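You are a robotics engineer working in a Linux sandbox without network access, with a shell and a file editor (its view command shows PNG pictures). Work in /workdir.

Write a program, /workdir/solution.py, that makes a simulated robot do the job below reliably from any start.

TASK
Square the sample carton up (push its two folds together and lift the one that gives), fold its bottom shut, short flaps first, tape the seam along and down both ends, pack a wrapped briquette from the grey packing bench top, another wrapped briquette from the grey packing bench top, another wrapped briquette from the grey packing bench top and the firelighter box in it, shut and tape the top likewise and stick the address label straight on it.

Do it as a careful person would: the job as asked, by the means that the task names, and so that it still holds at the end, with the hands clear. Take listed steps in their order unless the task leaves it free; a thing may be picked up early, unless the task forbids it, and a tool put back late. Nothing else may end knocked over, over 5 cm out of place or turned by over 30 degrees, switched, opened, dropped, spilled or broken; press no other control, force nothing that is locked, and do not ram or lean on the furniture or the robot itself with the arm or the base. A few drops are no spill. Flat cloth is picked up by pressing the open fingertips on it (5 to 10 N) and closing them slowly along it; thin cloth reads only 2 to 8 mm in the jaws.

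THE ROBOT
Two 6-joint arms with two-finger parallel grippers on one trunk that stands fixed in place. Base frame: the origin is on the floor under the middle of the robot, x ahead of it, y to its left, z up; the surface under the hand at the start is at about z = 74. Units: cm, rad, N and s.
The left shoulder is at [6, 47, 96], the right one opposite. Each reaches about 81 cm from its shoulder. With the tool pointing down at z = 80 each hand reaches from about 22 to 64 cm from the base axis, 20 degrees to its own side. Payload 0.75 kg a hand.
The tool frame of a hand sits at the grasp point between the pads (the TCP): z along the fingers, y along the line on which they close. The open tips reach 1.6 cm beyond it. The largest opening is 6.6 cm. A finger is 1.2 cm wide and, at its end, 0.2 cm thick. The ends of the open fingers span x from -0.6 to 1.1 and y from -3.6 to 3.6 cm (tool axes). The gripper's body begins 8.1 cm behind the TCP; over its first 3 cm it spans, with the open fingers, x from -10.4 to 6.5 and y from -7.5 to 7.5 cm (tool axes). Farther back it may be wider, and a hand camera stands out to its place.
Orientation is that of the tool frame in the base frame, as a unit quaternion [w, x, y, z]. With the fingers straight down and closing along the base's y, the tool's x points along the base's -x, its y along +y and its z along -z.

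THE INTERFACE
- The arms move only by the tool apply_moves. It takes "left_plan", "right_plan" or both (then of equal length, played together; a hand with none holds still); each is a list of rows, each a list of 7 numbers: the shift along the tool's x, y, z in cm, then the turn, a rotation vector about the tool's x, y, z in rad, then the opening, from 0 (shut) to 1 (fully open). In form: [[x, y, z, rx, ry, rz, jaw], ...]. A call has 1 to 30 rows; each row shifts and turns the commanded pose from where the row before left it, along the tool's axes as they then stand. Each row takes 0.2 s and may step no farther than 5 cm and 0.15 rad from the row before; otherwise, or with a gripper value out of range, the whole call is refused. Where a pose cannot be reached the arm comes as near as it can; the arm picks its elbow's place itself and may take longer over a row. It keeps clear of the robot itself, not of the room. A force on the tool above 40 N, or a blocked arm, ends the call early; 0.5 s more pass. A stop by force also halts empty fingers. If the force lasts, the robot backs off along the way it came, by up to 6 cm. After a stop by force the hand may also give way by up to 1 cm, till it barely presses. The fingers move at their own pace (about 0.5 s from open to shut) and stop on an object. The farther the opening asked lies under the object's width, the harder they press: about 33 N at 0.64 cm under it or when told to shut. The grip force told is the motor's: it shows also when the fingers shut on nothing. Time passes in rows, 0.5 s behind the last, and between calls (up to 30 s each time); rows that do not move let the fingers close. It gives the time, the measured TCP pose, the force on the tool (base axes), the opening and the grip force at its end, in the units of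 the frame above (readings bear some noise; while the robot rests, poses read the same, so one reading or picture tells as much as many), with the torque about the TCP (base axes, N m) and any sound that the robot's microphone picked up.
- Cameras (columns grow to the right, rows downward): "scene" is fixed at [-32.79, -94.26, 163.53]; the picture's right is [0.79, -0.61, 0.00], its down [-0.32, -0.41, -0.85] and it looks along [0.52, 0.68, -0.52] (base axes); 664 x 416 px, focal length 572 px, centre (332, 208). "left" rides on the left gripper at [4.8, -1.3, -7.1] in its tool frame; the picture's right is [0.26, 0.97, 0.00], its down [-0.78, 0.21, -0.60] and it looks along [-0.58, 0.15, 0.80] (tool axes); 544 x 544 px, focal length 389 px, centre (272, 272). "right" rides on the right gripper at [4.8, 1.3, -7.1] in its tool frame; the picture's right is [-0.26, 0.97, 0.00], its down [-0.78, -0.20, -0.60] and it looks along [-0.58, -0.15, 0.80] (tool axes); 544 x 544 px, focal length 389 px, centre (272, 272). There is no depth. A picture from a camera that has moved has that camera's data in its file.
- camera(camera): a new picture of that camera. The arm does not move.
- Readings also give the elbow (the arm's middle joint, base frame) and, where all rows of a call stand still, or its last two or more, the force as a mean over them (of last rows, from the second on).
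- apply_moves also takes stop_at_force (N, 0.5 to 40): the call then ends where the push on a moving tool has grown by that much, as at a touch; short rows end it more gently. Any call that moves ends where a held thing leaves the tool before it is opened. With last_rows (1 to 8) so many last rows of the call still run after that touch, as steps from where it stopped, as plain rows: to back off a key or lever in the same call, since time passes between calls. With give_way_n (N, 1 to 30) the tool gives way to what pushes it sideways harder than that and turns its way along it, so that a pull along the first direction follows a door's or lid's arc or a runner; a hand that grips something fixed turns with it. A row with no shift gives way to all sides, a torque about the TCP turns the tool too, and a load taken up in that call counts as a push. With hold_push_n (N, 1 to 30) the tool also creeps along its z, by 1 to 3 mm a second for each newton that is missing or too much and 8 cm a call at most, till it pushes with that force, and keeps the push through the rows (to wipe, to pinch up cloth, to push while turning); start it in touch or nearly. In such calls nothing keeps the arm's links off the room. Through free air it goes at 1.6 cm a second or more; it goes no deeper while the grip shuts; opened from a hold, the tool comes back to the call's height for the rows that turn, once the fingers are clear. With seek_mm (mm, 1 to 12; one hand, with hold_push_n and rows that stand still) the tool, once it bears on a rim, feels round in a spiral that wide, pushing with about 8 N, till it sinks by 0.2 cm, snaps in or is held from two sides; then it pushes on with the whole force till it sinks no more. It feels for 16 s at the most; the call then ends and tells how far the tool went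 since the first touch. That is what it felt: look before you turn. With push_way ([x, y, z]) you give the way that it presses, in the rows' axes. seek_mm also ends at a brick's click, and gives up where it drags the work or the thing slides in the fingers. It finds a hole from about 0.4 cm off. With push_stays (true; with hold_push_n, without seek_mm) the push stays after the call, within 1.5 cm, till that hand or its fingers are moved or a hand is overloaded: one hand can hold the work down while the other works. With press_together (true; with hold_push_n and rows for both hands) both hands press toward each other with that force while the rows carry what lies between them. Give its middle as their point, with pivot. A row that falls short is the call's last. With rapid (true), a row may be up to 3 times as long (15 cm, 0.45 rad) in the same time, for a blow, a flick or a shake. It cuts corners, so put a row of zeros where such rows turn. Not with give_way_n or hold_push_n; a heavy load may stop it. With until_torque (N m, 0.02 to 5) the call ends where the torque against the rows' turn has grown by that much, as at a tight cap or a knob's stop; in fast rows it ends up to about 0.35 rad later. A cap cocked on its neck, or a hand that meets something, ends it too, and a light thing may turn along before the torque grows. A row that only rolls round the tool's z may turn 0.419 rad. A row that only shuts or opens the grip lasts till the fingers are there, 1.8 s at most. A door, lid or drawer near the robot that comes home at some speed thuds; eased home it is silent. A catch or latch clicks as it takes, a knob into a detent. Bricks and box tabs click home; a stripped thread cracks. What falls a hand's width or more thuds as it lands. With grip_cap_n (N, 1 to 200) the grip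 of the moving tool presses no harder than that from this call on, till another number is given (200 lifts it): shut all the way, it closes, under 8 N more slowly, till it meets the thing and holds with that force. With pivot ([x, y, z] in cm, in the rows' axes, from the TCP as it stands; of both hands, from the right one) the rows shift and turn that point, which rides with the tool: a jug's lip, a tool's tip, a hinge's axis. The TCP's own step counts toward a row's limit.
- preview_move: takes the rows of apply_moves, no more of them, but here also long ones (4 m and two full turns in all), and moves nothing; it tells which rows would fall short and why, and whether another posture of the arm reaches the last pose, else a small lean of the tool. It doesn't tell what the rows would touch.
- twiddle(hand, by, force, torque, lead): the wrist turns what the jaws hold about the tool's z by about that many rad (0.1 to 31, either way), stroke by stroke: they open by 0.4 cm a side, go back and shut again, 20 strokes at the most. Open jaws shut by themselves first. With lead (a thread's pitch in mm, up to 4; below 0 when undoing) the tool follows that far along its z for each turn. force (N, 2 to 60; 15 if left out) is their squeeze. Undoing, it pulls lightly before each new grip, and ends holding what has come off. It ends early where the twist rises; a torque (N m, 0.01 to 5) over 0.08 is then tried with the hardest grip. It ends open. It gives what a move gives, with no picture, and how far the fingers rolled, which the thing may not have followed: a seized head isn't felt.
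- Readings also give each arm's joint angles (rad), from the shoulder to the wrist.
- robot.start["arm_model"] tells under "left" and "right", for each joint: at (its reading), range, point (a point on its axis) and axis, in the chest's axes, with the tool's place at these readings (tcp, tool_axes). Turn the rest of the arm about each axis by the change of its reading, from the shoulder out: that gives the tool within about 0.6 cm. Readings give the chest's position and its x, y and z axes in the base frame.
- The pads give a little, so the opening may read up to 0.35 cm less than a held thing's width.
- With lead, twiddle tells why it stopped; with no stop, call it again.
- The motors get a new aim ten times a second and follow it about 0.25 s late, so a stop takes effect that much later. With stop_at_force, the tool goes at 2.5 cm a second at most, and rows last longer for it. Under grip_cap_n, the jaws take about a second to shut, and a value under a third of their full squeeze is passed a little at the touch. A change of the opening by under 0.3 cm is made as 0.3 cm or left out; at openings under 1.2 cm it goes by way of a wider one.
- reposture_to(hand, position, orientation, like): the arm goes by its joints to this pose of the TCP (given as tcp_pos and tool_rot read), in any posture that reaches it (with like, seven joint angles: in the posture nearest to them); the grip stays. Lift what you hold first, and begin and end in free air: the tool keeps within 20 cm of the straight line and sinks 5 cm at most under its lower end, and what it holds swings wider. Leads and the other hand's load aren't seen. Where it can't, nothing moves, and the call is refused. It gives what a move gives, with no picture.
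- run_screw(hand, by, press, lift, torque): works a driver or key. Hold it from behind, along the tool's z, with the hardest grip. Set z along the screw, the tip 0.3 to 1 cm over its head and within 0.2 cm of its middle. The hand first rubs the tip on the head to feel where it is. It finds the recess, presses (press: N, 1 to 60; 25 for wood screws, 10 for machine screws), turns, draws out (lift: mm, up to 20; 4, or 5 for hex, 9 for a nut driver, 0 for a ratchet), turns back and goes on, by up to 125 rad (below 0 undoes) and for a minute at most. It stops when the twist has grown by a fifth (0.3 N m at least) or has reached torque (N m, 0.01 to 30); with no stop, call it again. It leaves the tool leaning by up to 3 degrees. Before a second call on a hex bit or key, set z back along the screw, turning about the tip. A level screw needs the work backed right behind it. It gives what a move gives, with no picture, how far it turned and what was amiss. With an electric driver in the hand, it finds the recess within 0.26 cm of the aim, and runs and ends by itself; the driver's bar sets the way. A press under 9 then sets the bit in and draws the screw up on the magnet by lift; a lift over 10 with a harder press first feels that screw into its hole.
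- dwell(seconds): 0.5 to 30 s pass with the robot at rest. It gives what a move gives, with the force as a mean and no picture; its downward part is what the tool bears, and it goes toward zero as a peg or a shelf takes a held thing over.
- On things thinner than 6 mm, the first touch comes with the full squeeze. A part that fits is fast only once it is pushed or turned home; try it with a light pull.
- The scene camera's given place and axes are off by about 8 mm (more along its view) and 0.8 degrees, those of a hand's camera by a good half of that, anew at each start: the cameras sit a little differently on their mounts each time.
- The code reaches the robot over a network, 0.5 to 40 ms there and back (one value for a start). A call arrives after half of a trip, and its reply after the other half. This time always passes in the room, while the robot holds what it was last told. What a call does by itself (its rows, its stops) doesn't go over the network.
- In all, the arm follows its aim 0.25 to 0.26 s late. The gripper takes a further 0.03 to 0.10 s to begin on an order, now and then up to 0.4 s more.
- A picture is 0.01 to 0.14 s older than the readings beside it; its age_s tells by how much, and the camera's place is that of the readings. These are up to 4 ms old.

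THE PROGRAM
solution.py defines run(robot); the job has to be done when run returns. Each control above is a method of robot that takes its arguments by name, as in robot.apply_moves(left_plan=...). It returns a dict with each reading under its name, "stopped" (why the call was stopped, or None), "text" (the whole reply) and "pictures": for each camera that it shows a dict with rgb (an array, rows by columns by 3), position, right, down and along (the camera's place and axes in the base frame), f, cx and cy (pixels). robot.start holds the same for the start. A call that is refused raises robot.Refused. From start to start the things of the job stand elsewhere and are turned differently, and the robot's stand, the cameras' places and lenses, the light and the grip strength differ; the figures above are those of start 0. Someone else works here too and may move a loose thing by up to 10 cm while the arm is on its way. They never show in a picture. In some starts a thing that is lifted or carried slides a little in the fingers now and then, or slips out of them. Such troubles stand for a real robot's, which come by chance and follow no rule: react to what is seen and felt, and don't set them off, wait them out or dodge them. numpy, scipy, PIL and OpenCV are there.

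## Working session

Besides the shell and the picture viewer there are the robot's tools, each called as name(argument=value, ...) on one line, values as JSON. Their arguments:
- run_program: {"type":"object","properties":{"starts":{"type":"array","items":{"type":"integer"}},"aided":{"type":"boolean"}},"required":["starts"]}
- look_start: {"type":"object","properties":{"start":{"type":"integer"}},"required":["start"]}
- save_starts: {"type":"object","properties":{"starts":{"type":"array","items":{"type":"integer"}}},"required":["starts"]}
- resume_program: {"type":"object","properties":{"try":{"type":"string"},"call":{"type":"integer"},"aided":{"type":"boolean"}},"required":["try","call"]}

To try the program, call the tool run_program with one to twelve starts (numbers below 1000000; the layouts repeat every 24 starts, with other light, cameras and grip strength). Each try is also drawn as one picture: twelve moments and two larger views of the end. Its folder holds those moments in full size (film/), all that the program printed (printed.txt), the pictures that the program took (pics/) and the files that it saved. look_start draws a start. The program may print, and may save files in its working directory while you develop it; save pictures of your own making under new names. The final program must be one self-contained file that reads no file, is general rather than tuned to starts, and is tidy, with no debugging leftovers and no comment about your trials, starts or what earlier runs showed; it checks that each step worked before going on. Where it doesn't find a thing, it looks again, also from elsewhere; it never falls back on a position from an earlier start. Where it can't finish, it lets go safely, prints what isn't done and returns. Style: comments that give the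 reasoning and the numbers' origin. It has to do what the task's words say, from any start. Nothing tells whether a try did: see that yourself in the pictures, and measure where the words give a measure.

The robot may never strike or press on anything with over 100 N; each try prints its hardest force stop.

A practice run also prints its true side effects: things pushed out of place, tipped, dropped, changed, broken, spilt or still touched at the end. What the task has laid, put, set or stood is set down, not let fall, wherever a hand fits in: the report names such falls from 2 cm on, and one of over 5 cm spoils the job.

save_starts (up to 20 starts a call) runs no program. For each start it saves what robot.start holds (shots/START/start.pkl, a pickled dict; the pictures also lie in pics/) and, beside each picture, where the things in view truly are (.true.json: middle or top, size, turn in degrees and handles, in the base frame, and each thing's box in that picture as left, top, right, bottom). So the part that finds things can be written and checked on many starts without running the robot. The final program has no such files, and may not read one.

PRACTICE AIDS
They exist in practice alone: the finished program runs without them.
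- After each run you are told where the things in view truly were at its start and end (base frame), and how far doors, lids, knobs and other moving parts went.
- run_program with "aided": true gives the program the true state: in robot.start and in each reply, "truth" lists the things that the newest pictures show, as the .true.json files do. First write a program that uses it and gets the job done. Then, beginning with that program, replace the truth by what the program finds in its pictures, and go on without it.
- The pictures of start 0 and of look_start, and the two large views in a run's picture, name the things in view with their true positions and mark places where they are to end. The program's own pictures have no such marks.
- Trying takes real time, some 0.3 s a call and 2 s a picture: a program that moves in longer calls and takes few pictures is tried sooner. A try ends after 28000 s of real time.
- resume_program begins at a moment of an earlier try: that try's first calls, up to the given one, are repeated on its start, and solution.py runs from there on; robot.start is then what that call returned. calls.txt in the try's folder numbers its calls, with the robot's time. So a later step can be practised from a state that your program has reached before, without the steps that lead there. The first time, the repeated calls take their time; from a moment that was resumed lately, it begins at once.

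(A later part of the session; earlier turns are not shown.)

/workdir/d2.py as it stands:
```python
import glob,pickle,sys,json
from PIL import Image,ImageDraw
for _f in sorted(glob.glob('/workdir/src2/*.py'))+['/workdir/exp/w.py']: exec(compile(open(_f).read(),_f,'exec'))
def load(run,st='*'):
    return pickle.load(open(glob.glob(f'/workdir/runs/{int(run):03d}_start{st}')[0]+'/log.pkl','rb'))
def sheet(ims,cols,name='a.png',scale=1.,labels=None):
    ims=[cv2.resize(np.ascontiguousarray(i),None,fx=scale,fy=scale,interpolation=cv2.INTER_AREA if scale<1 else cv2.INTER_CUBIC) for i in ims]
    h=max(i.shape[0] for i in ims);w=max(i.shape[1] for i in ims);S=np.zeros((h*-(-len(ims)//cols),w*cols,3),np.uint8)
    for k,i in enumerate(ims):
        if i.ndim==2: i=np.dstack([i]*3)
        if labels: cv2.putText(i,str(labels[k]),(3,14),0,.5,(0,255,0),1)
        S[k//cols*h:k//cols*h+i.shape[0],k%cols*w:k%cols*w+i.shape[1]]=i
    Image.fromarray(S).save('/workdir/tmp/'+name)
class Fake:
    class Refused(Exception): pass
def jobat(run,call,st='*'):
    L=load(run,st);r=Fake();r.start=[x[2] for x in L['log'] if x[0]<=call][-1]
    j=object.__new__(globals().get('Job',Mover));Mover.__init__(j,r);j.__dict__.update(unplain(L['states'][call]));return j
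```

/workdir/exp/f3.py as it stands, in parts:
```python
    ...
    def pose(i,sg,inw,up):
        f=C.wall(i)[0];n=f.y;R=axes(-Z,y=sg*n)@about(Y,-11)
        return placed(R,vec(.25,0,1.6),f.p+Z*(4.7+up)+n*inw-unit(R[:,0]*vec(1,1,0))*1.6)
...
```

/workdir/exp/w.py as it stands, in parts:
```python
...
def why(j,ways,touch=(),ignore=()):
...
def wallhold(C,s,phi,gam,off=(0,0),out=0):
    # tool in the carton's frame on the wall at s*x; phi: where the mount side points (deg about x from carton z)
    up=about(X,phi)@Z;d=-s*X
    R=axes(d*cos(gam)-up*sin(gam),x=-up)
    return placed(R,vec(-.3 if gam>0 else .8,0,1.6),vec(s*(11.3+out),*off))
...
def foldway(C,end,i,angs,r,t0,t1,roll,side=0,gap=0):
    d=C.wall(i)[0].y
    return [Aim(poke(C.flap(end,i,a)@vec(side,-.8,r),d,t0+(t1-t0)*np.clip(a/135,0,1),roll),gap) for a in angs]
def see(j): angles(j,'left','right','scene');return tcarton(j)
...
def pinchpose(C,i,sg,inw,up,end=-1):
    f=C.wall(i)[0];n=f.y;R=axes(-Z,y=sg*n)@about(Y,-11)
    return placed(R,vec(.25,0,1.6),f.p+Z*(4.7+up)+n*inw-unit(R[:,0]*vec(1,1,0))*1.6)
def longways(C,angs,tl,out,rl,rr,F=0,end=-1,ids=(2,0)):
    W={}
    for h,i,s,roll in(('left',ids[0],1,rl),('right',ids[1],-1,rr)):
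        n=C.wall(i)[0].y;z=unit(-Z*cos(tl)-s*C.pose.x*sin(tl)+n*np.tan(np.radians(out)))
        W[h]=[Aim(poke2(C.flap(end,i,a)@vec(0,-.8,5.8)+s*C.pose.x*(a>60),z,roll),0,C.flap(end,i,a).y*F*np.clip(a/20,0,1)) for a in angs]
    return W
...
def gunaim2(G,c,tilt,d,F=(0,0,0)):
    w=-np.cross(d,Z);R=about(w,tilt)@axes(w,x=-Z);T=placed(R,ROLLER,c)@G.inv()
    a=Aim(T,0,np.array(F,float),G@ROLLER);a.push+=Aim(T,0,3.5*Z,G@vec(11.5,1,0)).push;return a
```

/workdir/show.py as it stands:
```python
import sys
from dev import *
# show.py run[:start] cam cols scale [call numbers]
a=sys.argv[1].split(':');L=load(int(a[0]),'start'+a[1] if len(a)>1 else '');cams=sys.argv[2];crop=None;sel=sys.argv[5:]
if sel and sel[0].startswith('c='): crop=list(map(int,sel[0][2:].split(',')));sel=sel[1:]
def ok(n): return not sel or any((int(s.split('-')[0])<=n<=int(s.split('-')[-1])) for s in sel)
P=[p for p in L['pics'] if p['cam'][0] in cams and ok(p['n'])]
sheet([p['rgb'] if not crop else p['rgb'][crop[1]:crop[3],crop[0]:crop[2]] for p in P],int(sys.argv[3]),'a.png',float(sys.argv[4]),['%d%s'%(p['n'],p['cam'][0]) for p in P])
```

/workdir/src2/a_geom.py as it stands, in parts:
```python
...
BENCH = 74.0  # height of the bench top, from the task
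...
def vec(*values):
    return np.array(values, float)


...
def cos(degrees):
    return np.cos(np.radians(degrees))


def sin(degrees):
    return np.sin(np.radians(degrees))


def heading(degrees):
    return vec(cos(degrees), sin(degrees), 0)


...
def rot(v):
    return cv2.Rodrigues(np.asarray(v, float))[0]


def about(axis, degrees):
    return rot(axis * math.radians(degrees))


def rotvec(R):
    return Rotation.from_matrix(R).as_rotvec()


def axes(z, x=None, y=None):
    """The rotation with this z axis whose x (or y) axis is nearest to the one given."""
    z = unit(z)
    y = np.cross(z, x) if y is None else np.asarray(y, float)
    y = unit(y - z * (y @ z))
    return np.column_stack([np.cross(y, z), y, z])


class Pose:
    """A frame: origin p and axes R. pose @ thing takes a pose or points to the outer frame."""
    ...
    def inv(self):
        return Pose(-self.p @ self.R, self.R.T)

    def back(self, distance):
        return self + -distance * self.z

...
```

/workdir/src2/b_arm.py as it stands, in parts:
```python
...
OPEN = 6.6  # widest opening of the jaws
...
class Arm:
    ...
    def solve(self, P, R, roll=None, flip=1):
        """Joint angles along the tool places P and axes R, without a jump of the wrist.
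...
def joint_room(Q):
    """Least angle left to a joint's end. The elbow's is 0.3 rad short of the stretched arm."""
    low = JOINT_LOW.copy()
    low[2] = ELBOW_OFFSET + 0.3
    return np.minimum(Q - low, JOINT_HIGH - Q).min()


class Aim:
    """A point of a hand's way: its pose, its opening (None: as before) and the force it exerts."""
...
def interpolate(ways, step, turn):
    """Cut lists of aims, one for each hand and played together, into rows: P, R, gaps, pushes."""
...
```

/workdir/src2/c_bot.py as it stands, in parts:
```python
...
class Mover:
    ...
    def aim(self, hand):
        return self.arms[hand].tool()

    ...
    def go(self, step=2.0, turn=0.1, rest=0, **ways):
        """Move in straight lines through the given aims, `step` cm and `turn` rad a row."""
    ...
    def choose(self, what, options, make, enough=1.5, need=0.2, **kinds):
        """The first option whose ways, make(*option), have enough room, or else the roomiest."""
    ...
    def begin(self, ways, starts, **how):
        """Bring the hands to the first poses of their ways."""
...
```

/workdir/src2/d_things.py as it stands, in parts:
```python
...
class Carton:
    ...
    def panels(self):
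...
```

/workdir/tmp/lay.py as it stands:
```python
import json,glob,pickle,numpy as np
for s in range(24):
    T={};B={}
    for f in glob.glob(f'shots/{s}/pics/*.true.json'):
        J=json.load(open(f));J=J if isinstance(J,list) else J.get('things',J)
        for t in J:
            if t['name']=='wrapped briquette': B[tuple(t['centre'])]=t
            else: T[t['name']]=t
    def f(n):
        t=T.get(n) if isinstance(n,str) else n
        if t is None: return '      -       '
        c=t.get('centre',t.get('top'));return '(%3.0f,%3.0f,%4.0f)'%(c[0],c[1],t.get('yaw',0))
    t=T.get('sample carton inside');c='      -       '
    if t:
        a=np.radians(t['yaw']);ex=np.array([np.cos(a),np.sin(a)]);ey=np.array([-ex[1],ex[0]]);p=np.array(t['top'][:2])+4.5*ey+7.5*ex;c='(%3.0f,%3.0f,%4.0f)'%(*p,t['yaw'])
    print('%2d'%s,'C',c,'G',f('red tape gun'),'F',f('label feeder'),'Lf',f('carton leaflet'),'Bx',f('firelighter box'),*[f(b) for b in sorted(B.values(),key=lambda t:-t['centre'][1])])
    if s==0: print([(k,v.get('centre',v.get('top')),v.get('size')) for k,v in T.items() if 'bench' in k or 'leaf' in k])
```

```bash
cd /workdir; for f in s4 s5 r1 f1 f3 f4 t4 g1; do echo "## $f"; cat exp/$f.py; done; ls runs | tail -8; ls runs/036_start18
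```

```text
## s4
def main(j):
    world18(j);x=Y;L=vec(34.5,32.5,74.3);Rr=L-37*x;H=vec(34.5,3,74.35)
    def st(th,be,tl,tr,up=0,back=0):
        return tip(H+Z*up+22*(cos(be)*x+sin(be)*Z)+x*(.2+back)+Z*.2,-x,tl),tip(H+Z*(up-.7)+15*(-cos(th-be)*x+sin(th-be)*Z)-x*(.2+back),x,tr)
    stop=tip(L+x*.6+Z*.1,-x,23)
    S=[(stop+Z*6,tip(Rr-x*1.2+Z*6,x,12)),(stop,tip(Rr-x*1.2+Z*.15,x,12)),(stop,tip(Rr+x*2.2+Z*.15,x,12)),(stop,tip(Rr+x*3.6+Z*6,x,12)),(stop,tip(Rr+x*4.6+Z*9.5,x,12)),
       st(52,8,30,18,.5),st(80,18,40,30),st(100,23,48,35),st(116,26,48,35),st(100,10,48,35),st(90,2.5,48,35),st(90,2.5,48,35,back=2.5)]
    ways={h:[s[k] for s in S] for k,h in enumerate(HANDS)}
    room,starts=j.rate(ways,touch=('bench',));print(room,starts)
    j.begin(ways,starts)
    for s in S[1:]:
        j.go(left=s[0],right=s[1],step=.8);angles(j,'scene')
    j.reply=j.robot.dwell(seconds=10);angles(j,'left','right','scene');tcarton(j)
## s5
def main(j):
    x=Y;H=vec(34.5,3,74.35)
    def st(th,be,tl,tr,up=0,back=0):
        return tip(H+Z*up+22*(cos(be)*x+sin(be)*Z)+x*(.2+back)+Z*.2,-x,tl),tip(H+Z*(up-.7)+15*(-cos(th-be)*x+sin(th-be)*Z)-x*(.2+back),x,tr)
    for s in [st(126,36,50,40),st(136,46,52,45),st(146,56,52,48),st(156,66,52,48),st(146,56,52,48),st(131,41,52,48),st(115,25,52,48),st(100,10,50,40),st(90,2.5,50,40,back=2.5)]:
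        j.go(left=s[0],right=s[1],step=.8);angles(j,'scene')
    dwell(j,1);angles(j,'left','right','scene');tcarton(j)
    j.go(left=j.aim('left').back(4),right=j.aim('right').back(4)+Z*10-Y*15)
    for y in (24,6):
        peek(j,'left',(49,y,101),(66,y,88))
## r1
def rollways(j,goal,pl,gl0,gl1,pr,gr0,gr1,oz):
    C=j.carton;P0=C.pose;v=rotvec(P0.R.T@goal.R);W={}
    for h,s,phi,g0,g1 in(('left',1,pl,gl0,gl1),('right',-1,pr,gr0,gr1)):
        hold=lambda t,out=0:wallhold(C,s,phi,g0+(g1-g0)*t,(0,oz),out)
        w=[Aim(P0@hold(0,2.5),OPEN),P0@hold(0),Aim(P0@hold(0),force=-s*P0.x*10)]
        for t in np.linspace(0,1,7):
            P=Pose(P0.p+(goal.p-P0.p)*t,P0.R@rot(v*t));low=min((P@vec(a,b,c))[2] for a in(-11,11) for b in(-7.8,7.8) for c in(-12.7,12.7));P=P+Z*(BENCH+1.5-low)
            w.append(Aim(P@hold(t),force=-s*P.x*10))
        w+=[Aim(goal@hold(1),force=-s*goal.x*10),goal@hold(1),goal@hold(1,2.5)];W[h]=w
    return W
def main(j):
    j.go(left=j.aim('left').back(4),right=j.aim('right').back(2))
    angles(j,'left','right','scene');C=tcarton(j)
    goal=Pose((35,15,86.6),axes(-Z,x=Y))
    opts=[(pl,35,g1,pr,35,g2,0) for pl in(-90,) for pr in(-90,) for g1 in(0,20,-20) for g2 in(0,20,-20)]
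    for o in opts[:3]: why(j,rollways(j,goal,*o),ignore=('carton',))
    o,W,st=j.choose('roll',opts,lambda *o:rollways(j,goal,*o),ignore=('carton',),need=-.5);print(o)
    j.begin(W,st)
    for a,b in((1,3),(3,6),(6,10),(10,11),(11,13)):
        j.go(step=1,**{h:W[h][a:b] for h in HANDS});angles(j,'scene')
    angles(j,'left','right','scene');tcarton(j)
## f1
def main(j):
    angles(j,'left','right','scene');C=tcarton(j)
    angs=[-20,0,20,45,70,90,112,135]
    mk=lambda r,t0,t1,rl,rr:{'left':foldway(C,-1,1,angs,r,t0,t1,rl),'right':foldway(C,-1,3,angs,r,t0,t1,rr)}
    P=C.panels();j.world['long']=P[0:3]+P[6:9]+[P[3],P[9]]
    o,W,st=j.choose('fold',[(4.,50,t1,rl,rr) for t1 in(18,) for rl in(135,-135,110,-110,90,-90) for rr in(135,-135,110,-110,90,-90)],mk,ignore=('carton',),touch=('long',),need=-1);print(o);why(j,W,ignore=('carton',))
    del j.world['long']
    j.go(left=j.aim('left').back(3),right=j.aim('right').back(3))
    j.begin(W,st)
    for seq in ([0,20,45],[20,-10],[20,45,70,90],[70,45,20],[45,70,90,112,135],[112,90,60]):
        angs=seq;j.go(step=.7,**mk(*o));angles(j,'left','right')
    angles(j,'left','right','scene');tcarton(j)
## f3
def main(j):
    C=see(j)
    j.go(left=j.aim('left').back(4)+Z*3,right=j.aim('right').back(4)+Z*3);C=see(j)
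    def pose(i,sg,inw,up):
        f=C.wall(i)[0];n=f.y;R=axes(-Z,y=sg*n)@about(Y,-11)
        return placed(R,vec(.25,0,1.6),f.p+Z*(4.7+up)+n*inw-unit(R[:,0]*vec(1,1,0))*1.6)
    def mk(sl,sr,seq): return {h:[Aim(pose(i,sg,a,b),g) for a,b,g in seq] for h,i,sg in(('left',1,sl),)}
    o,W,st=j.choose('fold',[(a,b) for a in(1,-1) for b in(1,-1)],lambda a,b:mk(a,b,[(1.5,6,6.6),(1.5,-3.8,6.6),(.15,-3.8,0)]),touch=('carton',),need=-9);print(o);why(j,W,touch=('carton',))
    j.begin(W,st)
    for seq in ([(1.5,-3.8,6.6)],30,[(1.5,4.5,6.6)],[(1.5,-3.8,6.6),(.8,-3.8,3)],[(1.5,-3.8,6.6),(1.5,4.5,6.6)],[(1.5,-3.8,6.6),(.8,-3.8,3),(.15,-3.8,0)],[(1.5,-3.8,6.6),(1.5,4.5,6.6)],20):
        if isinstance(seq,int): dwell(j,seq)
        else: j.go(step=.7,rest=2,**mk(*o,seq))
        angles(j,'left')
    see(j)
## f4
def main(j):
    C=see(j)
    mk=lambda seq:{'left':[Aim(pinchpose(C,3,-1,a,b),g) for a,b,g in seq]}
    j.go(step=.7,**mk([(1.3,-3.8,6.6),(1.6,-3.8,3.8)]));dwell(j,10)
    angles(j,'left');j.go(step=.7,rest=3,**mk([(1.6,-1,3.8),(1,4.5,3.8)]));C=see(j)
    j.go(left=j.aim('left')+Y*15+Z*6)
    W=longways(C,[-25,0,20,45,70,90],40,15,90,90);room,st=j.rate(W,touch=('carton',));j.begin(W,st)
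    for seq,F in(([0,10,20],6),([30],6)):
        j.go(step=.7,**longways(C,seq,40,15,90,90,F));angles(j,'left','right','scene')
    if j.robot.truth['back bottom flap']['now']<22: return
    for seq,F in(([45],6),([70],6),([88],6),([88],10),([70,45,20],0)):
        j.go(step=.7,**longways(C,seq,40,15,90,90,F))
        if F==10: dwell(j,30)
        angles(j,'left','right','scene')
    see(j)
## t4
HOLD=Pose((6.6,0,.6),axes((sin(20),0,-cos(20)),x=-X))
def main(j):
    C=j.carton;c=C.pose.p;d=C.pose.x;top=c+Z*5.25
    hold=lambda up,g,F=0:Aim(placed(lean(d,30),vec(.8,0,1.6),top-d*7+Z*up),g,-Z*F)
    goto(j,'right',hold(7,6.6).pose,6.6)
    j.go(right=[hold(3.2,6.6),hold(1.8,5.2,8),hold(0,4.6,16)],step=.6)
    g=GUN@HOLD
    j.go(left=[g+Z*6,g],step=1.5,rest=2);j.grip('left',0);j.world.pop('gun')
    j.go(left=j.aim('left')+Z*8);j.arms['left'].load=gunload();angles(j,'left');G=inhand(j)
    g=lambda s,up,tilt,F=(0,0,0):gunaim2(G,top+d*s+Z*(1.15+up),tilt,d,F)
    goto(j,'left',g(2,5,15).pose);j.go(left=g(2,2,15));angles(j,'left');G=j.G=inhand(j)
    f=5
    for w in ([g(2,0,15),g(2,0,15,-f*Z)],[g(6,0,0,-f*Z)],[g(11,0,0,-f*Z)],[g(12.5,0,20,-f*Z)],[g(13.5,-.3,45,-f*Z*.7)],[g(13.3,-1.5,75,-f*d)],[g(12.45,-6,80,-f*d)],[g(12.45,-6,60,-f*d)],[g(12.45,-6,40,-f*d)],[g(17,-6,50),g(17,5,40)]):
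        j.go(left=w,step=.7);j.robot.camera(camera='right');inhand(j)
    j.go(right=[hold(0,4.6),hold(7,4.6)],step=1);see(j)
## g1
def main(j):
    j.robot.verbose=False
    peek(j,'left',(38,46,104),(38,46,76),-Y)
    peek(j,'left',(48,22,88),(42,44,77),-Z) if 0 else None
    j.world.pop('gun')
    for u,dz,t in((5,.4,0),(5.5,.9,0),(6,1.4,0),(6.6,.5,20),(7,.5,35)):
        T=j.robot.truth.get('red tape gun');G=flat(T['handles'][0],T['yaw'],76.9) if T else GUN
        g=G@Pose((u,0,dz),axes((sin(t),0,-cos(t)),x=-X))
        j.go(left=[Aim(g+Z*6,5.5),g],step=1.5,rest=2);print(u,dz,t,'at',G.inv()@j.where('left').p,j.grip('left',0))
        j.go(left=g+Z*10)
        for k in range(2):
            j.robot.camera(camera='left');print('  tilt',j.robot.truth.get('red tape gun',{}).get('tilt'));dwell(j,8)
        j.go(left=g);j.grip('left',5.5);j.go(left=g+Z*6);j.robot.camera(camera='left')
029_start18
030_start18
031_start18
032_start18
033_start18
034_start18
035_start18
036_start18
calls.txt
film
film.png
log.pkl
pics
printed.txt
solution.py
```

View /workdir/start0/pics/000_scene.png

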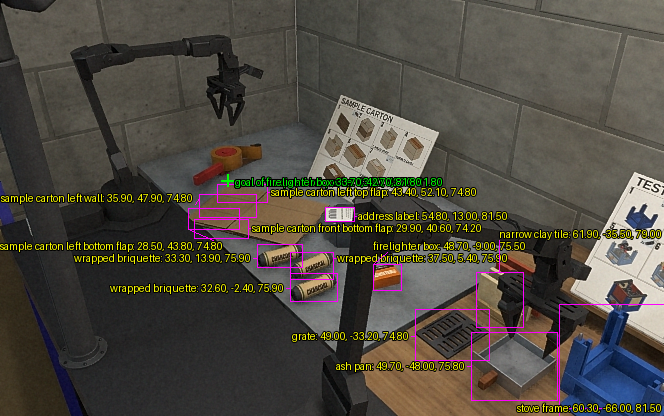

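```bash
cd /workdir; ./py tmp/lay.py; cat calfit.py calfit2.py
```

```text
 0 C ( 41, 38, -61) G       -        F       -        Lf       -        Bx ( 49, -9, 163) ( 33, 14, -12) ( 38,  5,  -2) ( 33, -2,  -4)
[]
 1 C ( 34, 22,-129) G       -        F ( 49, -6, -77) Lf       -        Bx ( 47,-29,-163) ( 33, -4,   9) ( 28,-13,  15) ( 26,-24, -24)
 2 C ( 37, 16,-125) G       -        F ( 47,-13, -82) Lf       -        Bx ( 49,-28,-171) ( 27, -6,  -9) ( 29,-14,   6) ( 34,-30, -69)
 3 C ( 41, 23, -78) G       -        F ( 49, -9, -53) Lf       -        Bx ( 40,-24,-141) ( 26, -3, -23) ( 30,-14, -15) ( 28,-25,-136)
 4 C ( 36, 19,-119) G       -        F ( 47,-11, -96) Lf       -        Bx ( 53,-23,  -9) ( 31,-14,-124) ( 31,-29,  -1) ( 29,-36,  19)
 5 C ( 33, 22, -77) G       -        F ( 48, -8,-107) Lf ( 68, 14, -87) Bx ( 43,-22,   2) ( 27, -2,  12) ( 31,-18,  -5) ( 41,-34,-116)
 6 C ( 32, 14, -53) G       -        F ( 49,-19,-103) Lf ( 71,  3, -91) Bx ( 38,-38, 110) ( 27, -8, -23) ( 26,-18,  23) ( 35,-29, 175)
 7 C ( 54, 33, -73) G       -        F ( 58,  8, -76) Lf       -        Bx ( 40,-16,  70) ( 34, 16, -38) ( 34,  7,   5) ( 42, -4,  -4)
 8 C ( 43, 19, -90) G       -        F ( 45,-10,-108) Lf       -        Bx ( 38,-23,   3) ( 27, -4, -11) ( 30,-14,  30) ( 33,-32,  -8)
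 9 C ( 29, 25, -71) G       -        F ( 48,  5, -70) Lf       -        Bx ( 54,-10, 106) ( 34,  1,-118) ( 28,-13,   0) ( 28,-23,  48)
10 C ( 34, 14, -90) G       -        F ( 47,-14, -90) Lf       -        Bx ( 49,-30, -29) ( 27,-12,   0) ( 27,-19,   2) ( 37,-29,  75)
11 C ( 34, 24, -90) G ( 36, 57,  10) F ( 47, -4, -90) Lf ( 69, 24, -90) Bx ( 52,-16,  -2) ( 27, -2,   0) ( 27, -9,   2) ( 45,-26,   3)
12 C ( 37, 20,-127) G       -        F ( 45, -7, -74) Lf       -        Bx ( 50,-21, -63) ( 26, -3,  18) ( 29,-13,  -8) ( 29,-25, -16)
13 C ( 34, 19, -90) G       -        F ( 47,-10, -90) Lf       -        Bx ( 40,-24, -35) ( 27, -6,   0) ( 27,-14,   2) ( 27,-21,   4)
14 C ( 34, 19, -90) G       -        F       -        Lf       -        Bx ( 48,-29, -64) ( 27, -6,   0) ( 27,-14,   2) ( 27,-21,   4)
15 C ( 34, 29, -90) G       -        F ( 47,  0, -90) Lf       -        Bx ( 47,-19, 122) ( 36, -1,  89) ( 27, -4,   2) ( 33,-12, 172)
16 C ( 38, 25, -93) G       -        F       -        Lf       -        Bx ( 51,-24,  -6) ( 27,  1,   0) ( 31, -8,  29) ( 28,-19,   4)
17 C ( 38, 21, -81) G       -        F ( 48, -6, -94) Lf       -        Bx ( 44,-32, -60) ( 32, -4,   6) ( 29,-17, -23) ( 43,-19, 153)
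18 C ( 34, 14, -90) G       -        F ( 47,-14, -90) Lf       -        Bx ( 46,-27, 174) ( 27,-12,   0) ( 27,-19,   2) ( 27,-26,   4)
19 C ( 35, 15,-109) G       -        F ( 48, -9, -72) Lf       -        Bx ( 53,-23,  28) ( 28, -7,   3) ( 26,-18, -12) ( 38,-26, 114)
20 C ( 31, 22,-116) G       -        F       -        Lf ( 63, 20, -90) Bx ( 50,-28,  41) ( 27, -5,-161) ( 34,-14, -13) ( 26,-22,  -3)
21 C ( 38, 37, -95) G       -        F       -        Lf       -        Bx ( 49, -3, -15) ( 34, 15,  20) ( 40,  6, -11) ( 40,-14, -13)
22 C ( 34, 29, -90) G       -        F ( 47,  0, -90) Lf       -        Bx ( 39,-18, -83) ( 27,  4,   0) ( 27, -4,   2) ( 27,-11,   4)
23 C ( 34, 24, -90) G       -        F ( 47, -4, -90) Lf ( 69, 24, -90) Bx ( 44,-24, 160) ( 27, -2,   0) ( 32, -9,-177) ( 27,-16,   4)
from dev import *
from scipy.ndimage import map_coordinates
def feats(p,fm):
    im=cv2.GaussianBlur(p['rgb'].astype(np.float32),(0,0),.7)
    return (im[...,0]-im[...,2]),im.sum(2)/3
def segs(y0):
    # y0: y of fold L ; (a,b,outward,kind,group)
    S=[]
    for sx in(-1,1):
        S.append((A(34.5+sx*12.7,y0-16,75.2),A(34.5+sx*12.7,y0-36,75.2),X*sx,'e',0,[A(-sx*.4,0,-.95)]))
        S.append((A(34.5+sx*12.7,y0-1,74.3),A(34.5+sx*12.7,y0-14,74.3),X*sx,'e',1,[A(0,0,-.3),A(-sx*.4,0,.65)]))
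        S.append((A(34.5+sx*6,y0-.3,74.65),A(34.5+sx*12,y0-.3,74.65),Y,'e',2,[A(0,0,-.65)]))
        S.append((A(34.5+sx*6,y0-36.7,75.2),A(34.5+sx*12,y0-36.7,75.2),-Y,'e',3,[A(0,0,-.65)]))
        S.append((A(34.5+sx*5.1,y0-17,75.2),A(34.5+sx*5.1,y0-35,75.2),X*sx,'c',6,[]))
    S.append((A(30.5,y0,74.65),A(38.5,y0,74.65),Y,'e',4,[A(0,0,-.65)]))
    S.append((A(30.5,y0-37,75.2),A(38.5,y0-37,75.2),-Y,'e',5,[A(0,0,-.65)]))
    return S
def match(p,F,fm,S,R,t,rng,sh):
    out=[]
    for a,b,o,kind,g,alt in S:
        P=a+(b-a)*np.linspace(0,1,int(np.linalg.norm(b-a)*2))[:,None];P0=P.copy();P=P+o*sh[g]
        u=proj(P,R,t,p);d=unit(u[-1]-u[0]);n=A(-d[1],d[0])
        if n@(proj(P[0]+o*.1,R,t,p)-u[0])<0:n=-n
        best=max([A(0,0,0)]+alt,key=lambda v:(proj(P+v,R,t,p)@n).mean());P=P+best;P0=P0+best;u=proj(P,R,t,p)
        if kind=='c' and rng>8: continue
        s=np.arange(-rng-3,rng+3.01,.25);G=u[:,None]+s[:,None]*n
        v=map_coordinates(F[0 if kind=='e' else 1],[G[...,1],G[...,0]],order=1)
        bad=map_coordinates(fm,[G[...,1],G[...,0]],order=0,cval=1)
        if kind=='e': sc=v[:,6:-18]-v[:,18:-6];sc[(bad[:,:-24]+bad[:,24:])>0]=0;th=12
        else: sc=(v[:,:-24]+v[:,24:])/2-v[:,12:-12];sc[bad.any(1)]=0;th=1.5
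        k=sc.argmax(1);ok=sc.max(1)>th
        for i in np.where(ok)[0]: out.append([*P0[i],*n,(u[i]@n)+s[k[i]+12],g,*o,1 if kind=='e' else .3])
    return np.array(out)
def res(M,R,t,p,sh): return ((proj(M[:,:3]+M[:,7:10]*sh[M[:,6].astype(int)][:,None],R,t,p)*M[:,3:5]).sum(1)-M[:,5])*M[:,10]
if __name__=='__main__':
  D={};sh=np.zeros(7);ims=[]
  for st,y0 in((10,32.5),(18,32.5),(13,37.5)):
    L=load(4,f'start{st}')
    for h in HANDS:
        P=[p for p in L['pics'] if p['cam']==h]
        fm=cv2.dilate((np.max([cv2.blur(p['rgb'],(5,5)).max(2) for p in P],0)<70).astype(np.uint8),np.ones((9,9)));ims.append(fm*255)
        D[st,h]=[]
        for p in P:
            R,t=camRT(p);F=feats(p,fm)
            for rng in(45,30,15,8,4,3):
                M=match(p,F,fm,segs(y0),R,t,rng,sh)
                r=least_squares(lambda x:np.r_[res(M,rot(x[:3])@R,t+x[3:],p,sh),x[3:]*(rng-3)],np.zeros(6),loss='soft_l1',f_scale=rng/8)
                R=rot(r.x[:3])@R;t=t+r.x[3:]
            R0,t0=camRT(p);q=np.delete(p['read'][h+'_joint angles'],2)
            if st==10: print(h,q,deg(rvec(R@R0.T)),t-t0,len(M),np.median(np.abs(r.fun)).round(2))
            D[st,h].append(({k:v for k,v in p.items() if k!='rgb'},M,R,t,q,np.median(np.abs(r.fun))))
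  pickle.dump(D,open('tmp/cal.pkl','wb'));sheet(ims,6,'a.png',.4)
from calfit import *
D=pickle.load(open('tmp/cal.pkl','rb'))
def grav(h,q):
    p,R,P,Ax=chain(h,q);w=P[3];e=P[2]
    ms=[(0.79,SH[h]+(e-SH[h])*.68,1),(0.32,e+(w-e)*.35,2),(0.41,e+(w-e)*.84,3),(0.115,w+R[:,2]*4.7,4),(0.6,w+R[:,2]*11,5)]
    return np.array([sum(m*9.81*np.cross(c-P[j],-Z)@Ax[j]/100 for m,c,k in ms if k>=j) for j in range(6)])
G={'off':6,'cam':6,'brot':2,'bpos':3,'sag':3,'play':2,'gain':6,'load':6,'tool':2,'bl':6,'sh':7,'f':1,'len':2,'sgn':6}
def model(x,names,h,d):
    p,M,R1,t1,q,_,g,tau,Rm,tm=d;v={k:np.zeros(n) for k,n in G.items()};i=0
    for k in names: v[k]=x[i:i+G[k]];i+=G[k]
    dq=v['off']+v['gain']*q+v['load']*tau+v['bl']*np.tanh(tau/A(.3,.3,.2,.03,.03,.02))+v['sgn']*np.tanh(g/.03)
    dq[[1,2,4]]+=v['sag']*g[[1,2,4]];dq[3]+=v['play'][0]*g[3]+v['play'][1]*np.tanh(g[3]/.02)
    pp,R=fk(h,q+rad(dq));B=rot(rad([*v['brot'],0]));pp=SH[h]+B@(pp-SH[h])+v['bpos'];R=B@R
    return R@rot(rad(v['cam'][:3]))@Rm,pp+R@(tm+v['cam'][3:]),v,pp,R
for (st,h),L in D.items():
    for i,d in enumerate(L):
        p,M,R1,t1,q,e=d;r=p['read'];pp,R=fk(h,q);R0,t0=camRT(p)
        tau=jac(h,q).T@np.r_[np.array(r[h+'_ft_force'])/100,r[h+'_wrist_torque']]
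        L[i]=(p,M[::6],R1,t1,q,e,grav(h,q),tau,R.T@R0,R.T@(t0-pp))
    D[st,h]=[d for d in L if d[5]<.3 and len(d[1])>30 and np.linalg.norm(d[3]-d[0]["position"])<3]
import sys
if __name__=='__main__':
 for names in [a.split(',') for a in sys.argv[1:]]:
  print(names)
  for (st,h),L in D.items():
    def f(x):
        o=[]
        for d in L:
            R,t,v,_,_=model(x,names,h,d);p=dict(d[0]);p['f']*=1+v['f'][0]/100;o.append(res(d[1],R,t,p,v['sh']))
        return np.r_[np.concatenate(o),x*.5]
    r=least_squares(f,np.zeros(sum(G[k] for k in names)),max_nfev=6);v=model(r.x,names,h,L[0])[2]
    E=np.array([model(r.x,names,h,d)[3]-fk(h,d[4])[0] for d in L])
    print(st,h[0],len(L),'rms %.2f'%np.sqrt((r.fun**2).mean()),*[f'{k}{v[k]}' for k in names],'tcp',E.mean(0),E.std(0))
```

```bash
cd /workdir; cat runs/036_start18/printed.txt | cut -c1-200; echo; cat runs/034_start18/printed.txt | cut -c1-200; cat runs/035_start18/printed.txt | cut -c1-200
```

```text
#198 r [ 36.1  -0.8 100.7] d [ 0.1 -0.1  0.2] r0.3 F [-4. -4. -2.] g 6.56  
#199 r [36.1 -0.8 93.7] d [-0.1 -0.3 -0.2] r0.6 F [-0. -0. 19.] g 4.48  
#200 l [33.5 44.7 77.5] d [-0.2 -0.1 -0.1] r0.6 F [ 1. -0.  0.] g 5.52  
#201 l [33.5 44.7 77.5] d [-0.2 -0.1 -0.1] r0.6 F [1. 0. 3.] g 2.16  
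#202 l [33.5 44.7 85.5] d [-0.4  0.1 -0.5] r1.1 F [ 0.  0. -7.] g 2.16  
   #203 wall 89.6 bb=90 fb=90 lb=91 rb=90 ft=-0 rt=-0 ([28.3, 6.0, 86.6], -88.0, 90)
   inhand rot [-0.2 -0.6 -0.3] roller [-15.59  -3.54   6.06] world [50.18 44.31 84.3 ]
  room left 0.4
#204 l [ 37.6  10.2 118.3] d [0.6 0.4 0. ] r1.3 F [ 2. -0.  2.] g 2.16  
#205 l [ 35.3   9.1 115.1] d [1.3 1.1 0.3] r3.1 F [3. 2. 1.] g 2.16  
#206 l [ 35.3   9.1 112.1] d [1.4 1.1 1.2] r4.0 F [4. 2. 4.] g 2.16  
   #207 wall 89.7 bb=90 fb=90 lb=91 rb=91 ft=1 rt=-0 ([28.2, 6.0, 86.6], -88.0, 90)
   inhand rot [ 3.3 22.6 -2.9] roller [-12.48  -3.44  11.87] world [43.99  9.25 97.42]
#208 l [ 35.2   9.2 110.6] d [2.3 1.7 0.9] r6.8 F [8. 2. 0.] g 2.24  
   inhand rot [ 3.2 25.4 -4.8] roller [-11.91  -3.    12.64] world [39.37  8.55 94.09]
#210 l [ 35.3   8.6 110.2] d [2.3 1.7 0.7] r6.9 F [6. 5. 3.] g 2.32  
   inhand rot [ 2.7 25.1 -6.1] roller [-11.85  -2.55  12.71] world [39.08 12.12 93.46]
#212 l [ 35.1  13.6 110.2] d [ 0.2 -0.  -0.1] r1.0 F [ 2. -3.  2.] g 2.16  
   inhand rot [ 4.  24.5 -2. ] roller [-11.75  -3.84  12.36] world [36.73 17.84 93.25]
#214 l [ 34.9  21.2 110.4] d [-0.1 -0.1 -0.9] r1.8 F [ 2. -4. -3.] g 2.16  
   inhand rot [ 4.  24.1 -1.8] roller [-11.86  -3.8   12.35] world [35.87 19.45 92.05]
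#216 l [ 34.7  29.3 107.4] d [ 0.1  0.  -0.6] r2.4 F [ 3. -2. -4.] g 2.16  
   inhand rot [ 3.9 24.2 -2.2] roller [-11.9   -3.74  12.32] world [36.22 20.62 91.66]
Traceback (most recent call last):
  File "solution.py", line 645, in run
    main(j)
    ~~~~^^^
  File "solution.py", line 763, in main
    j.go(left=w,step=.7);j.robot.camera(camera='right');inhand(j)
    ~~~~^^^^^^^^^^^^^^^^
  File "solution.py", line 398, in go
    raise Trouble(f"the {hand} arm cannot reach along its way")
<run_path>.Trouble: the left arm cannot reach along its way

#199 r [ 36.1  -0.8 100.7] d [ 0.  -0.1  0.1] r0.2 F [-4. -4. -2.] g 6.56  
#200 r [36.1 -0.8 93.7] d [ 0.  -0.3 -0.3] r0.8 F [ 1. -1. 22.] g 4.48  
#201 l [31.9 44.5 76.1] d [-0.3  0.1 -0.2] r0.4 F [-1. -0.  1.] g 5.52  
#202 l [31.9 44.5 76.1] d [-0.3  0.  -0.2] r0.5 F [-0.  0.  6.] g 2.16  
#203 l [31.9 44.5 84.1] d [-0.3  0.  -0.5] r1.1 F [ 0. -0. -9.] g 2.16  
   #204 wall 89.9 bb=90 fb=90 lb=91 rb=91 ft=-1 rt=-0 ([28.4, 6.1, 86.6], -88.0, 90)
   inhand rot [ 3.9 21.7 -0.8] roller [-17.85  -3.58   5.85] world [49.72 44.12 77.5 ]
  room left 0.3
#205 l [ 40.3  15.7 111.5] d [-0.1  0.  -0.8] r1.7 F [-1.  4. -5.] g 2.16  
#206 l [ 35.7  11.  116.3] d [ 0.1  0.3 -0.8] r1.6 F [-2.  6. -4.] g 2.16  
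#207 l [ 35.7  11.  114.3] d [0.2 0.4 0.6] r1.5 F [2. 0. 0.] g 2.16  
   #208 wall 89.9 bb=90 fb=90 lb=91 rb=91 ft=-1 rt=-0 ([28.4, 6.1, 86.6], -88.0, 90)
   inhand rot [ 6.3 34.5 -2. ] roller [-16.24  -3.6    9.71] world [45.75  9.13 98.47]
#209 l [ 36.5  11.2 112.1] d [2.  1.7 0.5] r6.4 F [10. -2.  1.] g 2.24  
   #212 wall 89.8 bb=90 fb=91 lb=94 rb=94 ft=5 rt=-0 ([27.6, 6.1, 86.6], -88.0, 90)
   inhand rot [ 6.7 36.9 -4.9] roller [-15.87  -2.65  10.61] world [39.05  7.75 93.98]
#213 l [ 36.3  19.2 112. ] d [-0.2 -0.2 -0.2] r1.6 F [ 2. -3.  4.] g 2.24  {'heard': 'rip, rip'}
   #216 wall 89.7 bb=91 fb=91 lb=94 rb=94 ft=5 rt=-0 ([27.6, 6.3, 86.6], -88.0, 90)
   inhand rot [ 6.6 36.3 -5.4] roller [-15.91  -2.51  10.39] world [35.84 14.53 93.24]
#217 l [ 35.9  34.7 101.3] d [-0.1 -0.8  0.5] r5.8 F [0. 0. 2.] g 2.16  {'heard': 'rip'}
#218 l [35.8 36.  95.5] d [-0.1 -0.7  0.6] r8.3 F [1. 1. 5.] g 2.32  
   #221 wall 89.6 bb=91 fb=91 lb=94 rb=94 ft=4 rt=-0 ([27.7, 6.3, 86.6], -88.0, 90)
   inhand rot [  6.3  34.6 -10.7] roller [-16.52  -0.71  10.09] world [34.64 16.26 92.76]
Traceback (most recent call last):
  File "solution.py", line 629, in run
    main(j)
    ~~~~^^^
  File "solution.py", line 743, in main
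    j.go(left=w,step=.7);angles(j,'left','right','scene');inhand(j)
    ~~~~^^^^^^^^^^^^^^^^
  File "solution.py", line 385, in go
    raise Trouble(f"the {hand} arm cannot reach along its way")
<run_path>.Trouble: the left arm cannot reach along its way
   #199 wall 90.0 bb=53 fb=53 lb=91 rb=87 ft=1 rt=-0 ([28.2, 6.1, 86.6], -88.0, 90)
5 0.4 0 at [4.93 0.   0.39] 2.16
  tilt 24
  tilt 24
5.5 0.9 0 at [5.51 0.14 0.75] 2.16
  tilt 2
  tilt 2
6 1.4 0 at [6.01 0.02 1.31] 2.16
  tilt 1
  tilt 0
6.6 0.5 20 at [ 6.43 -0.12  0.41] 2.16
  tilt 0
  tilt 0
#244 l [33.6 45.1 77.4] d [ 0. -0.  6.] r3.3 F [1. 1. 1.] g 5.48  {'left hand out of reach, approached as far as the arm can': "row 3 (row 3: the arm can't take that pose from this posture; short by 0
7 0.5 35 at [ 7.03 -0.04  6.49] 0.0
  tilt 0
  tilt 0
```

```bash
cd /workdir; ./py show.py 34 lrs 5 .6; echo ok
```

```text
ok
```

View /workdir/tmp/a.png

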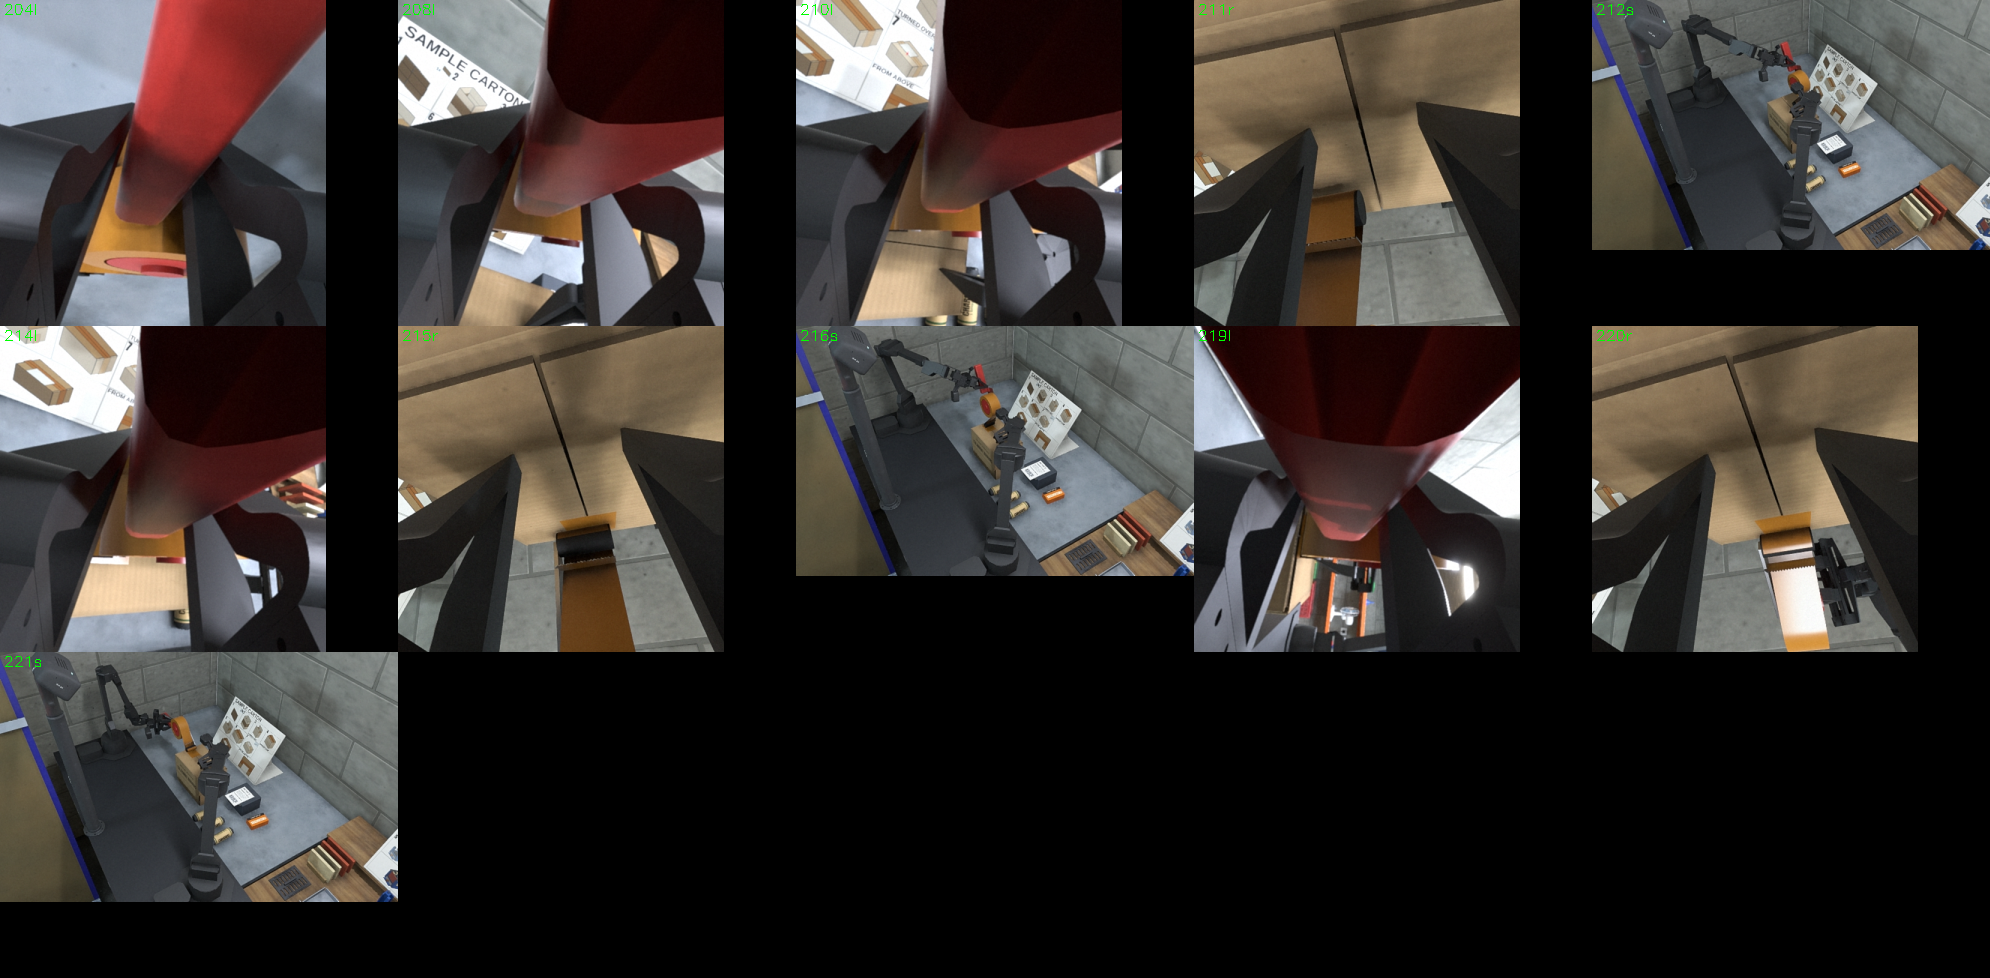

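```bash
cd /workdir; cat > tmp/p1.py <<'E'
from d2 import *
import d2
j=jobat(33,197);a=j.arms['left']
for C,b in(((35.9,6.3),91.6),((36,20),65),((36,20),90),((36,12),65),((36,20),45)):
  for gt in(0,20):
    G=Pose((6.3,0,.8),axes((sin(gt),0,-cos(gt)),x=-X)).inv();d=heading(b)
    for zt in(91.85,84.5):
      top=vec(*C,zt)
      g=lambda s,up,tilt:gunaim2(G,top+d*s+Z*(1.15+up),tilt,d)
      W=[g(-12.5,-6,-20),g(-12.5,0,-20),g(-9,0,0),g(0,0,10),g(11,0,20),g(12.5,-1,55),g(12.5,-6,55)]
      P,R,*_=interpolate({'left':W},2,.15)['left']
      for f in(1,-1):
        Q=a.solve(P,R,flip=f)
        if joint_room(Q)>-.1: print(C,b,gt,zt,f,'room %.2f'%joint_room(Q),'bend %.2f'%np.abs(Q[:,4]).min(),Q.min(0),Q.max(0))
E
./py tmp/p1.py
```

```text
(36, 20) 65 20 91.85 1 room 0.69 bend 0.06 [-0.32 -0.53  1.69 -1.87 -1.09 -1.81] [ 1.52  0.3   2.41 -1.06  1.12 -1.03]
(36, 20) 65 20 91.85 -1 room 0.68 bend 0.06 [-0.32 -0.53  1.69  1.27 -1.15  1.33] [1.52 0.3  2.41 2.08 1.06 2.11]
(36, 20) 90 0 91.85 1 room 0.10 bend 0.70 [ 0.31 -0.69  1.34 -2.8   0.7  -1.61] [ 1.38  0.66  3.   -1.64  1.4   0.76]
(36, 20) 90 0 84.5 1 room 0.08 bend 1.19 [ 0.31 -0.27  1.41 -2.83  1.19 -1.43] [ 1.38  0.8   3.03 -1.67  1.79  0.99]
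(36, 20) 90 20 91.85 1 room 0.20 bend 0.05 [-0.26 -0.83  1.05 -1.48 -0.75 -1.91] [ 1.37  0.66  2.9  -0.86  1.46 -0.96]
(36, 20) 90 20 91.85 -1 room 0.20 bend 0.08 [-0.26 -0.83  1.05  1.66 -1.48  1.23] [1.37 0.66 2.9  2.28 0.72 2.19]
(36, 12) 65 20 91.85 1 room 0.65 bend 0.02 [-0.01 -0.39  1.29 -1.47 -0.9  -1.9 ] [ 1.53  0.54  2.46 -1.01  1.17 -1.32]
(36, 12) 65 20 91.85 -1 room 0.64 bend 0.04 [-0.01 -0.39  1.29  1.67 -1.19  1.24] [1.53 0.54 2.46 2.13 0.88 1.83]
(36, 20) 45 20 91.85 1 room 0.59 bend 0.06 [-0.21 -0.47  1.9  -1.93 -1.24 -1.96] [ 1.6   0.3   2.36 -1.08  0.87 -1.12]
(36, 20) 45 20 91.85 -1 room 0.75 bend 0.05 [-0.21 -0.47  1.9   1.21 -0.89  1.19] [1.6  0.3  2.36 2.06 1.21 2.02]
```

```bash
cd /workdir; cat >> exp/w.py <<'E'
def rollways(j,goal,v,pl,gl0,gl1,pr,gr0,gr1,oz=0):
    C=j.carton;P0=C.pose;W={};rest=rotvec(goal.R@(P0.R@about(X,v)).T)
    for h,s,phi,g0,g1 in(('left',1,pl,gl0,gl1),('right',-1,pr,gr0,gr1)):
        hold=lambda t,out=0:wallhold(C,s,phi,g0+(g1-g0)*t,(0,oz),out)
        w=[Aim(P0@hold(0,2.5),OPEN),P0@hold(0),Aim(P0@hold(0),force=-s*P0.x*10)]
        for t in np.linspace(0,1,int(abs(v)/15)+1):
            P=Pose(P0.p+(goal.p-P0.p)*t,rot(rest*t)@P0.R@about(X,v*t));low=min((P@vec(a,b,c))[2] for a in(-11,11) for b in(-7.8,7.8) for c in(-12.7,12.7));P=P+Z*(BENCH+1.5-low)
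            w.append(Aim(P@hold(t),force=-s*P.x*10))
        w+=[Aim(goal@hold(1),force=-s*goal.x*10),goal@hold(1),goal@hold(1,2.5)];W[h]=w
    return W
def doways(j,W,st,**kw):
    j.begin(W,st);j.go(**kw,**{h:w[1:] for h,w in W.items()})
def shortfold(j,end):
    C=j.carton;angs=[-25,0,20,45,70,90,112,125,112,90,70,50]
    def mk(t1,rl,rr):
        W={'left':foldway(C,end,1,angs,4,50,t1,rl),'right':foldway(C,end,3,angs,4,50,t1,rr)}
        return {h:w+[w[-1].pose.back(4)+Z*3] for h,w in W.items()}
    P=C.panels();j.world['long']=P[0:3]+P[6:9]+[P[3],P[9]]
    o,W,st=j.choose('fold',[(t1,rl,rr) for t1 in(24,) for rl in(135,-135,110,-110,90,-90) for rr in(135,-135,110,-110,90,-90)],mk,ignore=('carton',),touch=('long',),need=-1);print(o);why(j,W,ignore=('carton',))
    del j.world['long'];doways(j,W,st,step=.7)
def crease(j,end,i):
    C=j.carton;seq=[(1.5,6,6.6),(1.5,-3.8,6.6),(.8,-3.8,3),(.15,-3.8,0),(.15,-3.8,0),(.15,-3.8,0),(.15,-3.8,0),(.15,-3.8,0),(.8,-3.8,3),(1.5,-3.8,6.6),(1.5,-3.8,6.6),(1.5,6,6.6)]
    o,W,st=j.choose('crease',[(1,),(-1,)],lambda sg:{'left':[Aim(pinchpose(C,i,sg,a,b),g) for a,b,g in seq]},touch=('carton',),need=-9);why(j,W,touch=('carton',))
    doways(j,W,st,step=.7)
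def longfold(j,end):
    C=j.carton;angs=[-25,0,20,45,70,90,90,70,45,20]
    def mk(ids,rl,rr):
        W=longways(C,angs,40,15,rl,rr,6,end,ids)
        for w in W.values():
            for a in w[-2:]: a.push*=0
        return W
    o,W,st=j.choose('long',[(ids,rl,rr) for ids in((2,0),(0,2)) for rl in(90,-90,0) for rr in(90,-90,0)],mk,touch=('carton',),need=-9);print(o);why(j,W,touch=('carton',))
    doways(j,W,st,step=.7)
E
cat > exp/a1.py <<'E'
def main(j):
    j.go(left=j.aim('left').back(4),right=j.aim('right').back(2));C=see(j)
    goal=Pose((36,18,86.6),axes(-Z,x=heading(65)));v=90*np.sign(C.pose.y[2])
    o,W,st=j.choose('roll',[(-90,35,g1,-90,35,g2) for g1 in(20,5,-20) for g2 in(20,5,-20)],lambda *o:rollways(j,goal,v,*o),ignore=('carton',),need=-.5);print(o)
    doways(j,W,st,step=1);see(j)
    shortfold(j,-1);see(j)
    j.go(right=j.aim('right')-j.carton.pose.x*12)
    for i in(1,3): crease(j,-1,i);see(j)
    j.go(left=j.aim('left')+j.carton.pose.x*15+Z*6)
    longfold(j,-1);see(j)
E
./go exp/a1.py 22 42
```

```text
Traceback (most recent call last):
  File "/workdir/dry.py", line 27, in <module>
    G['run'](R());print('dry ok',spy[0].n)
    ~~~~~~~~^^^^^
  File "solution.py", line 645, in run
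    main(j)
    ~~~~^^^
  File "solution.py", line 788, in main
    shortfold(j,-1);see(j)
    ~~~~~~~~~^^^^^^
  File "solution.py", line 768, in shortfold
    del j.world['long'];doways(j,W,st,step=.7)
                        ~~~~~~^^^^^^^^^^^^^^^^
  File "solution.py", line 760, in doways
    j.begin(W,st);j.go(**kw,**{h:w[1:] for h,w in W.items()})
    ~~~~~~~^^^^^^
  File "solution.py", line 528, in begin
    self.travel(hand, starts[hand], self.aims(hand, ways[hand])[0].gap, **how)
    ~~~~~~~~~~~^^^^^^^^^^^^^^^^^^^^^^^^^^^^^^^^^^^^^^^^^^^^^^^^^^^^^^^^^^^^^^^
  File "solution.py", line 509, in travel
    points, rows = self.route(hand, goal, max(gap, self.opening(hand)), margin), []
                   ~~~~~~~~~~^^^^^^^^^^^^^^^^^^^^^^^^^^^^^^^^^^^^^^^^^^^^^^^^^^
  File "solution.py", line 503, in route
    raise Trouble(f"the {hand} arm finds no clear way")
sol.Trouble: the right arm finds no clear way
```

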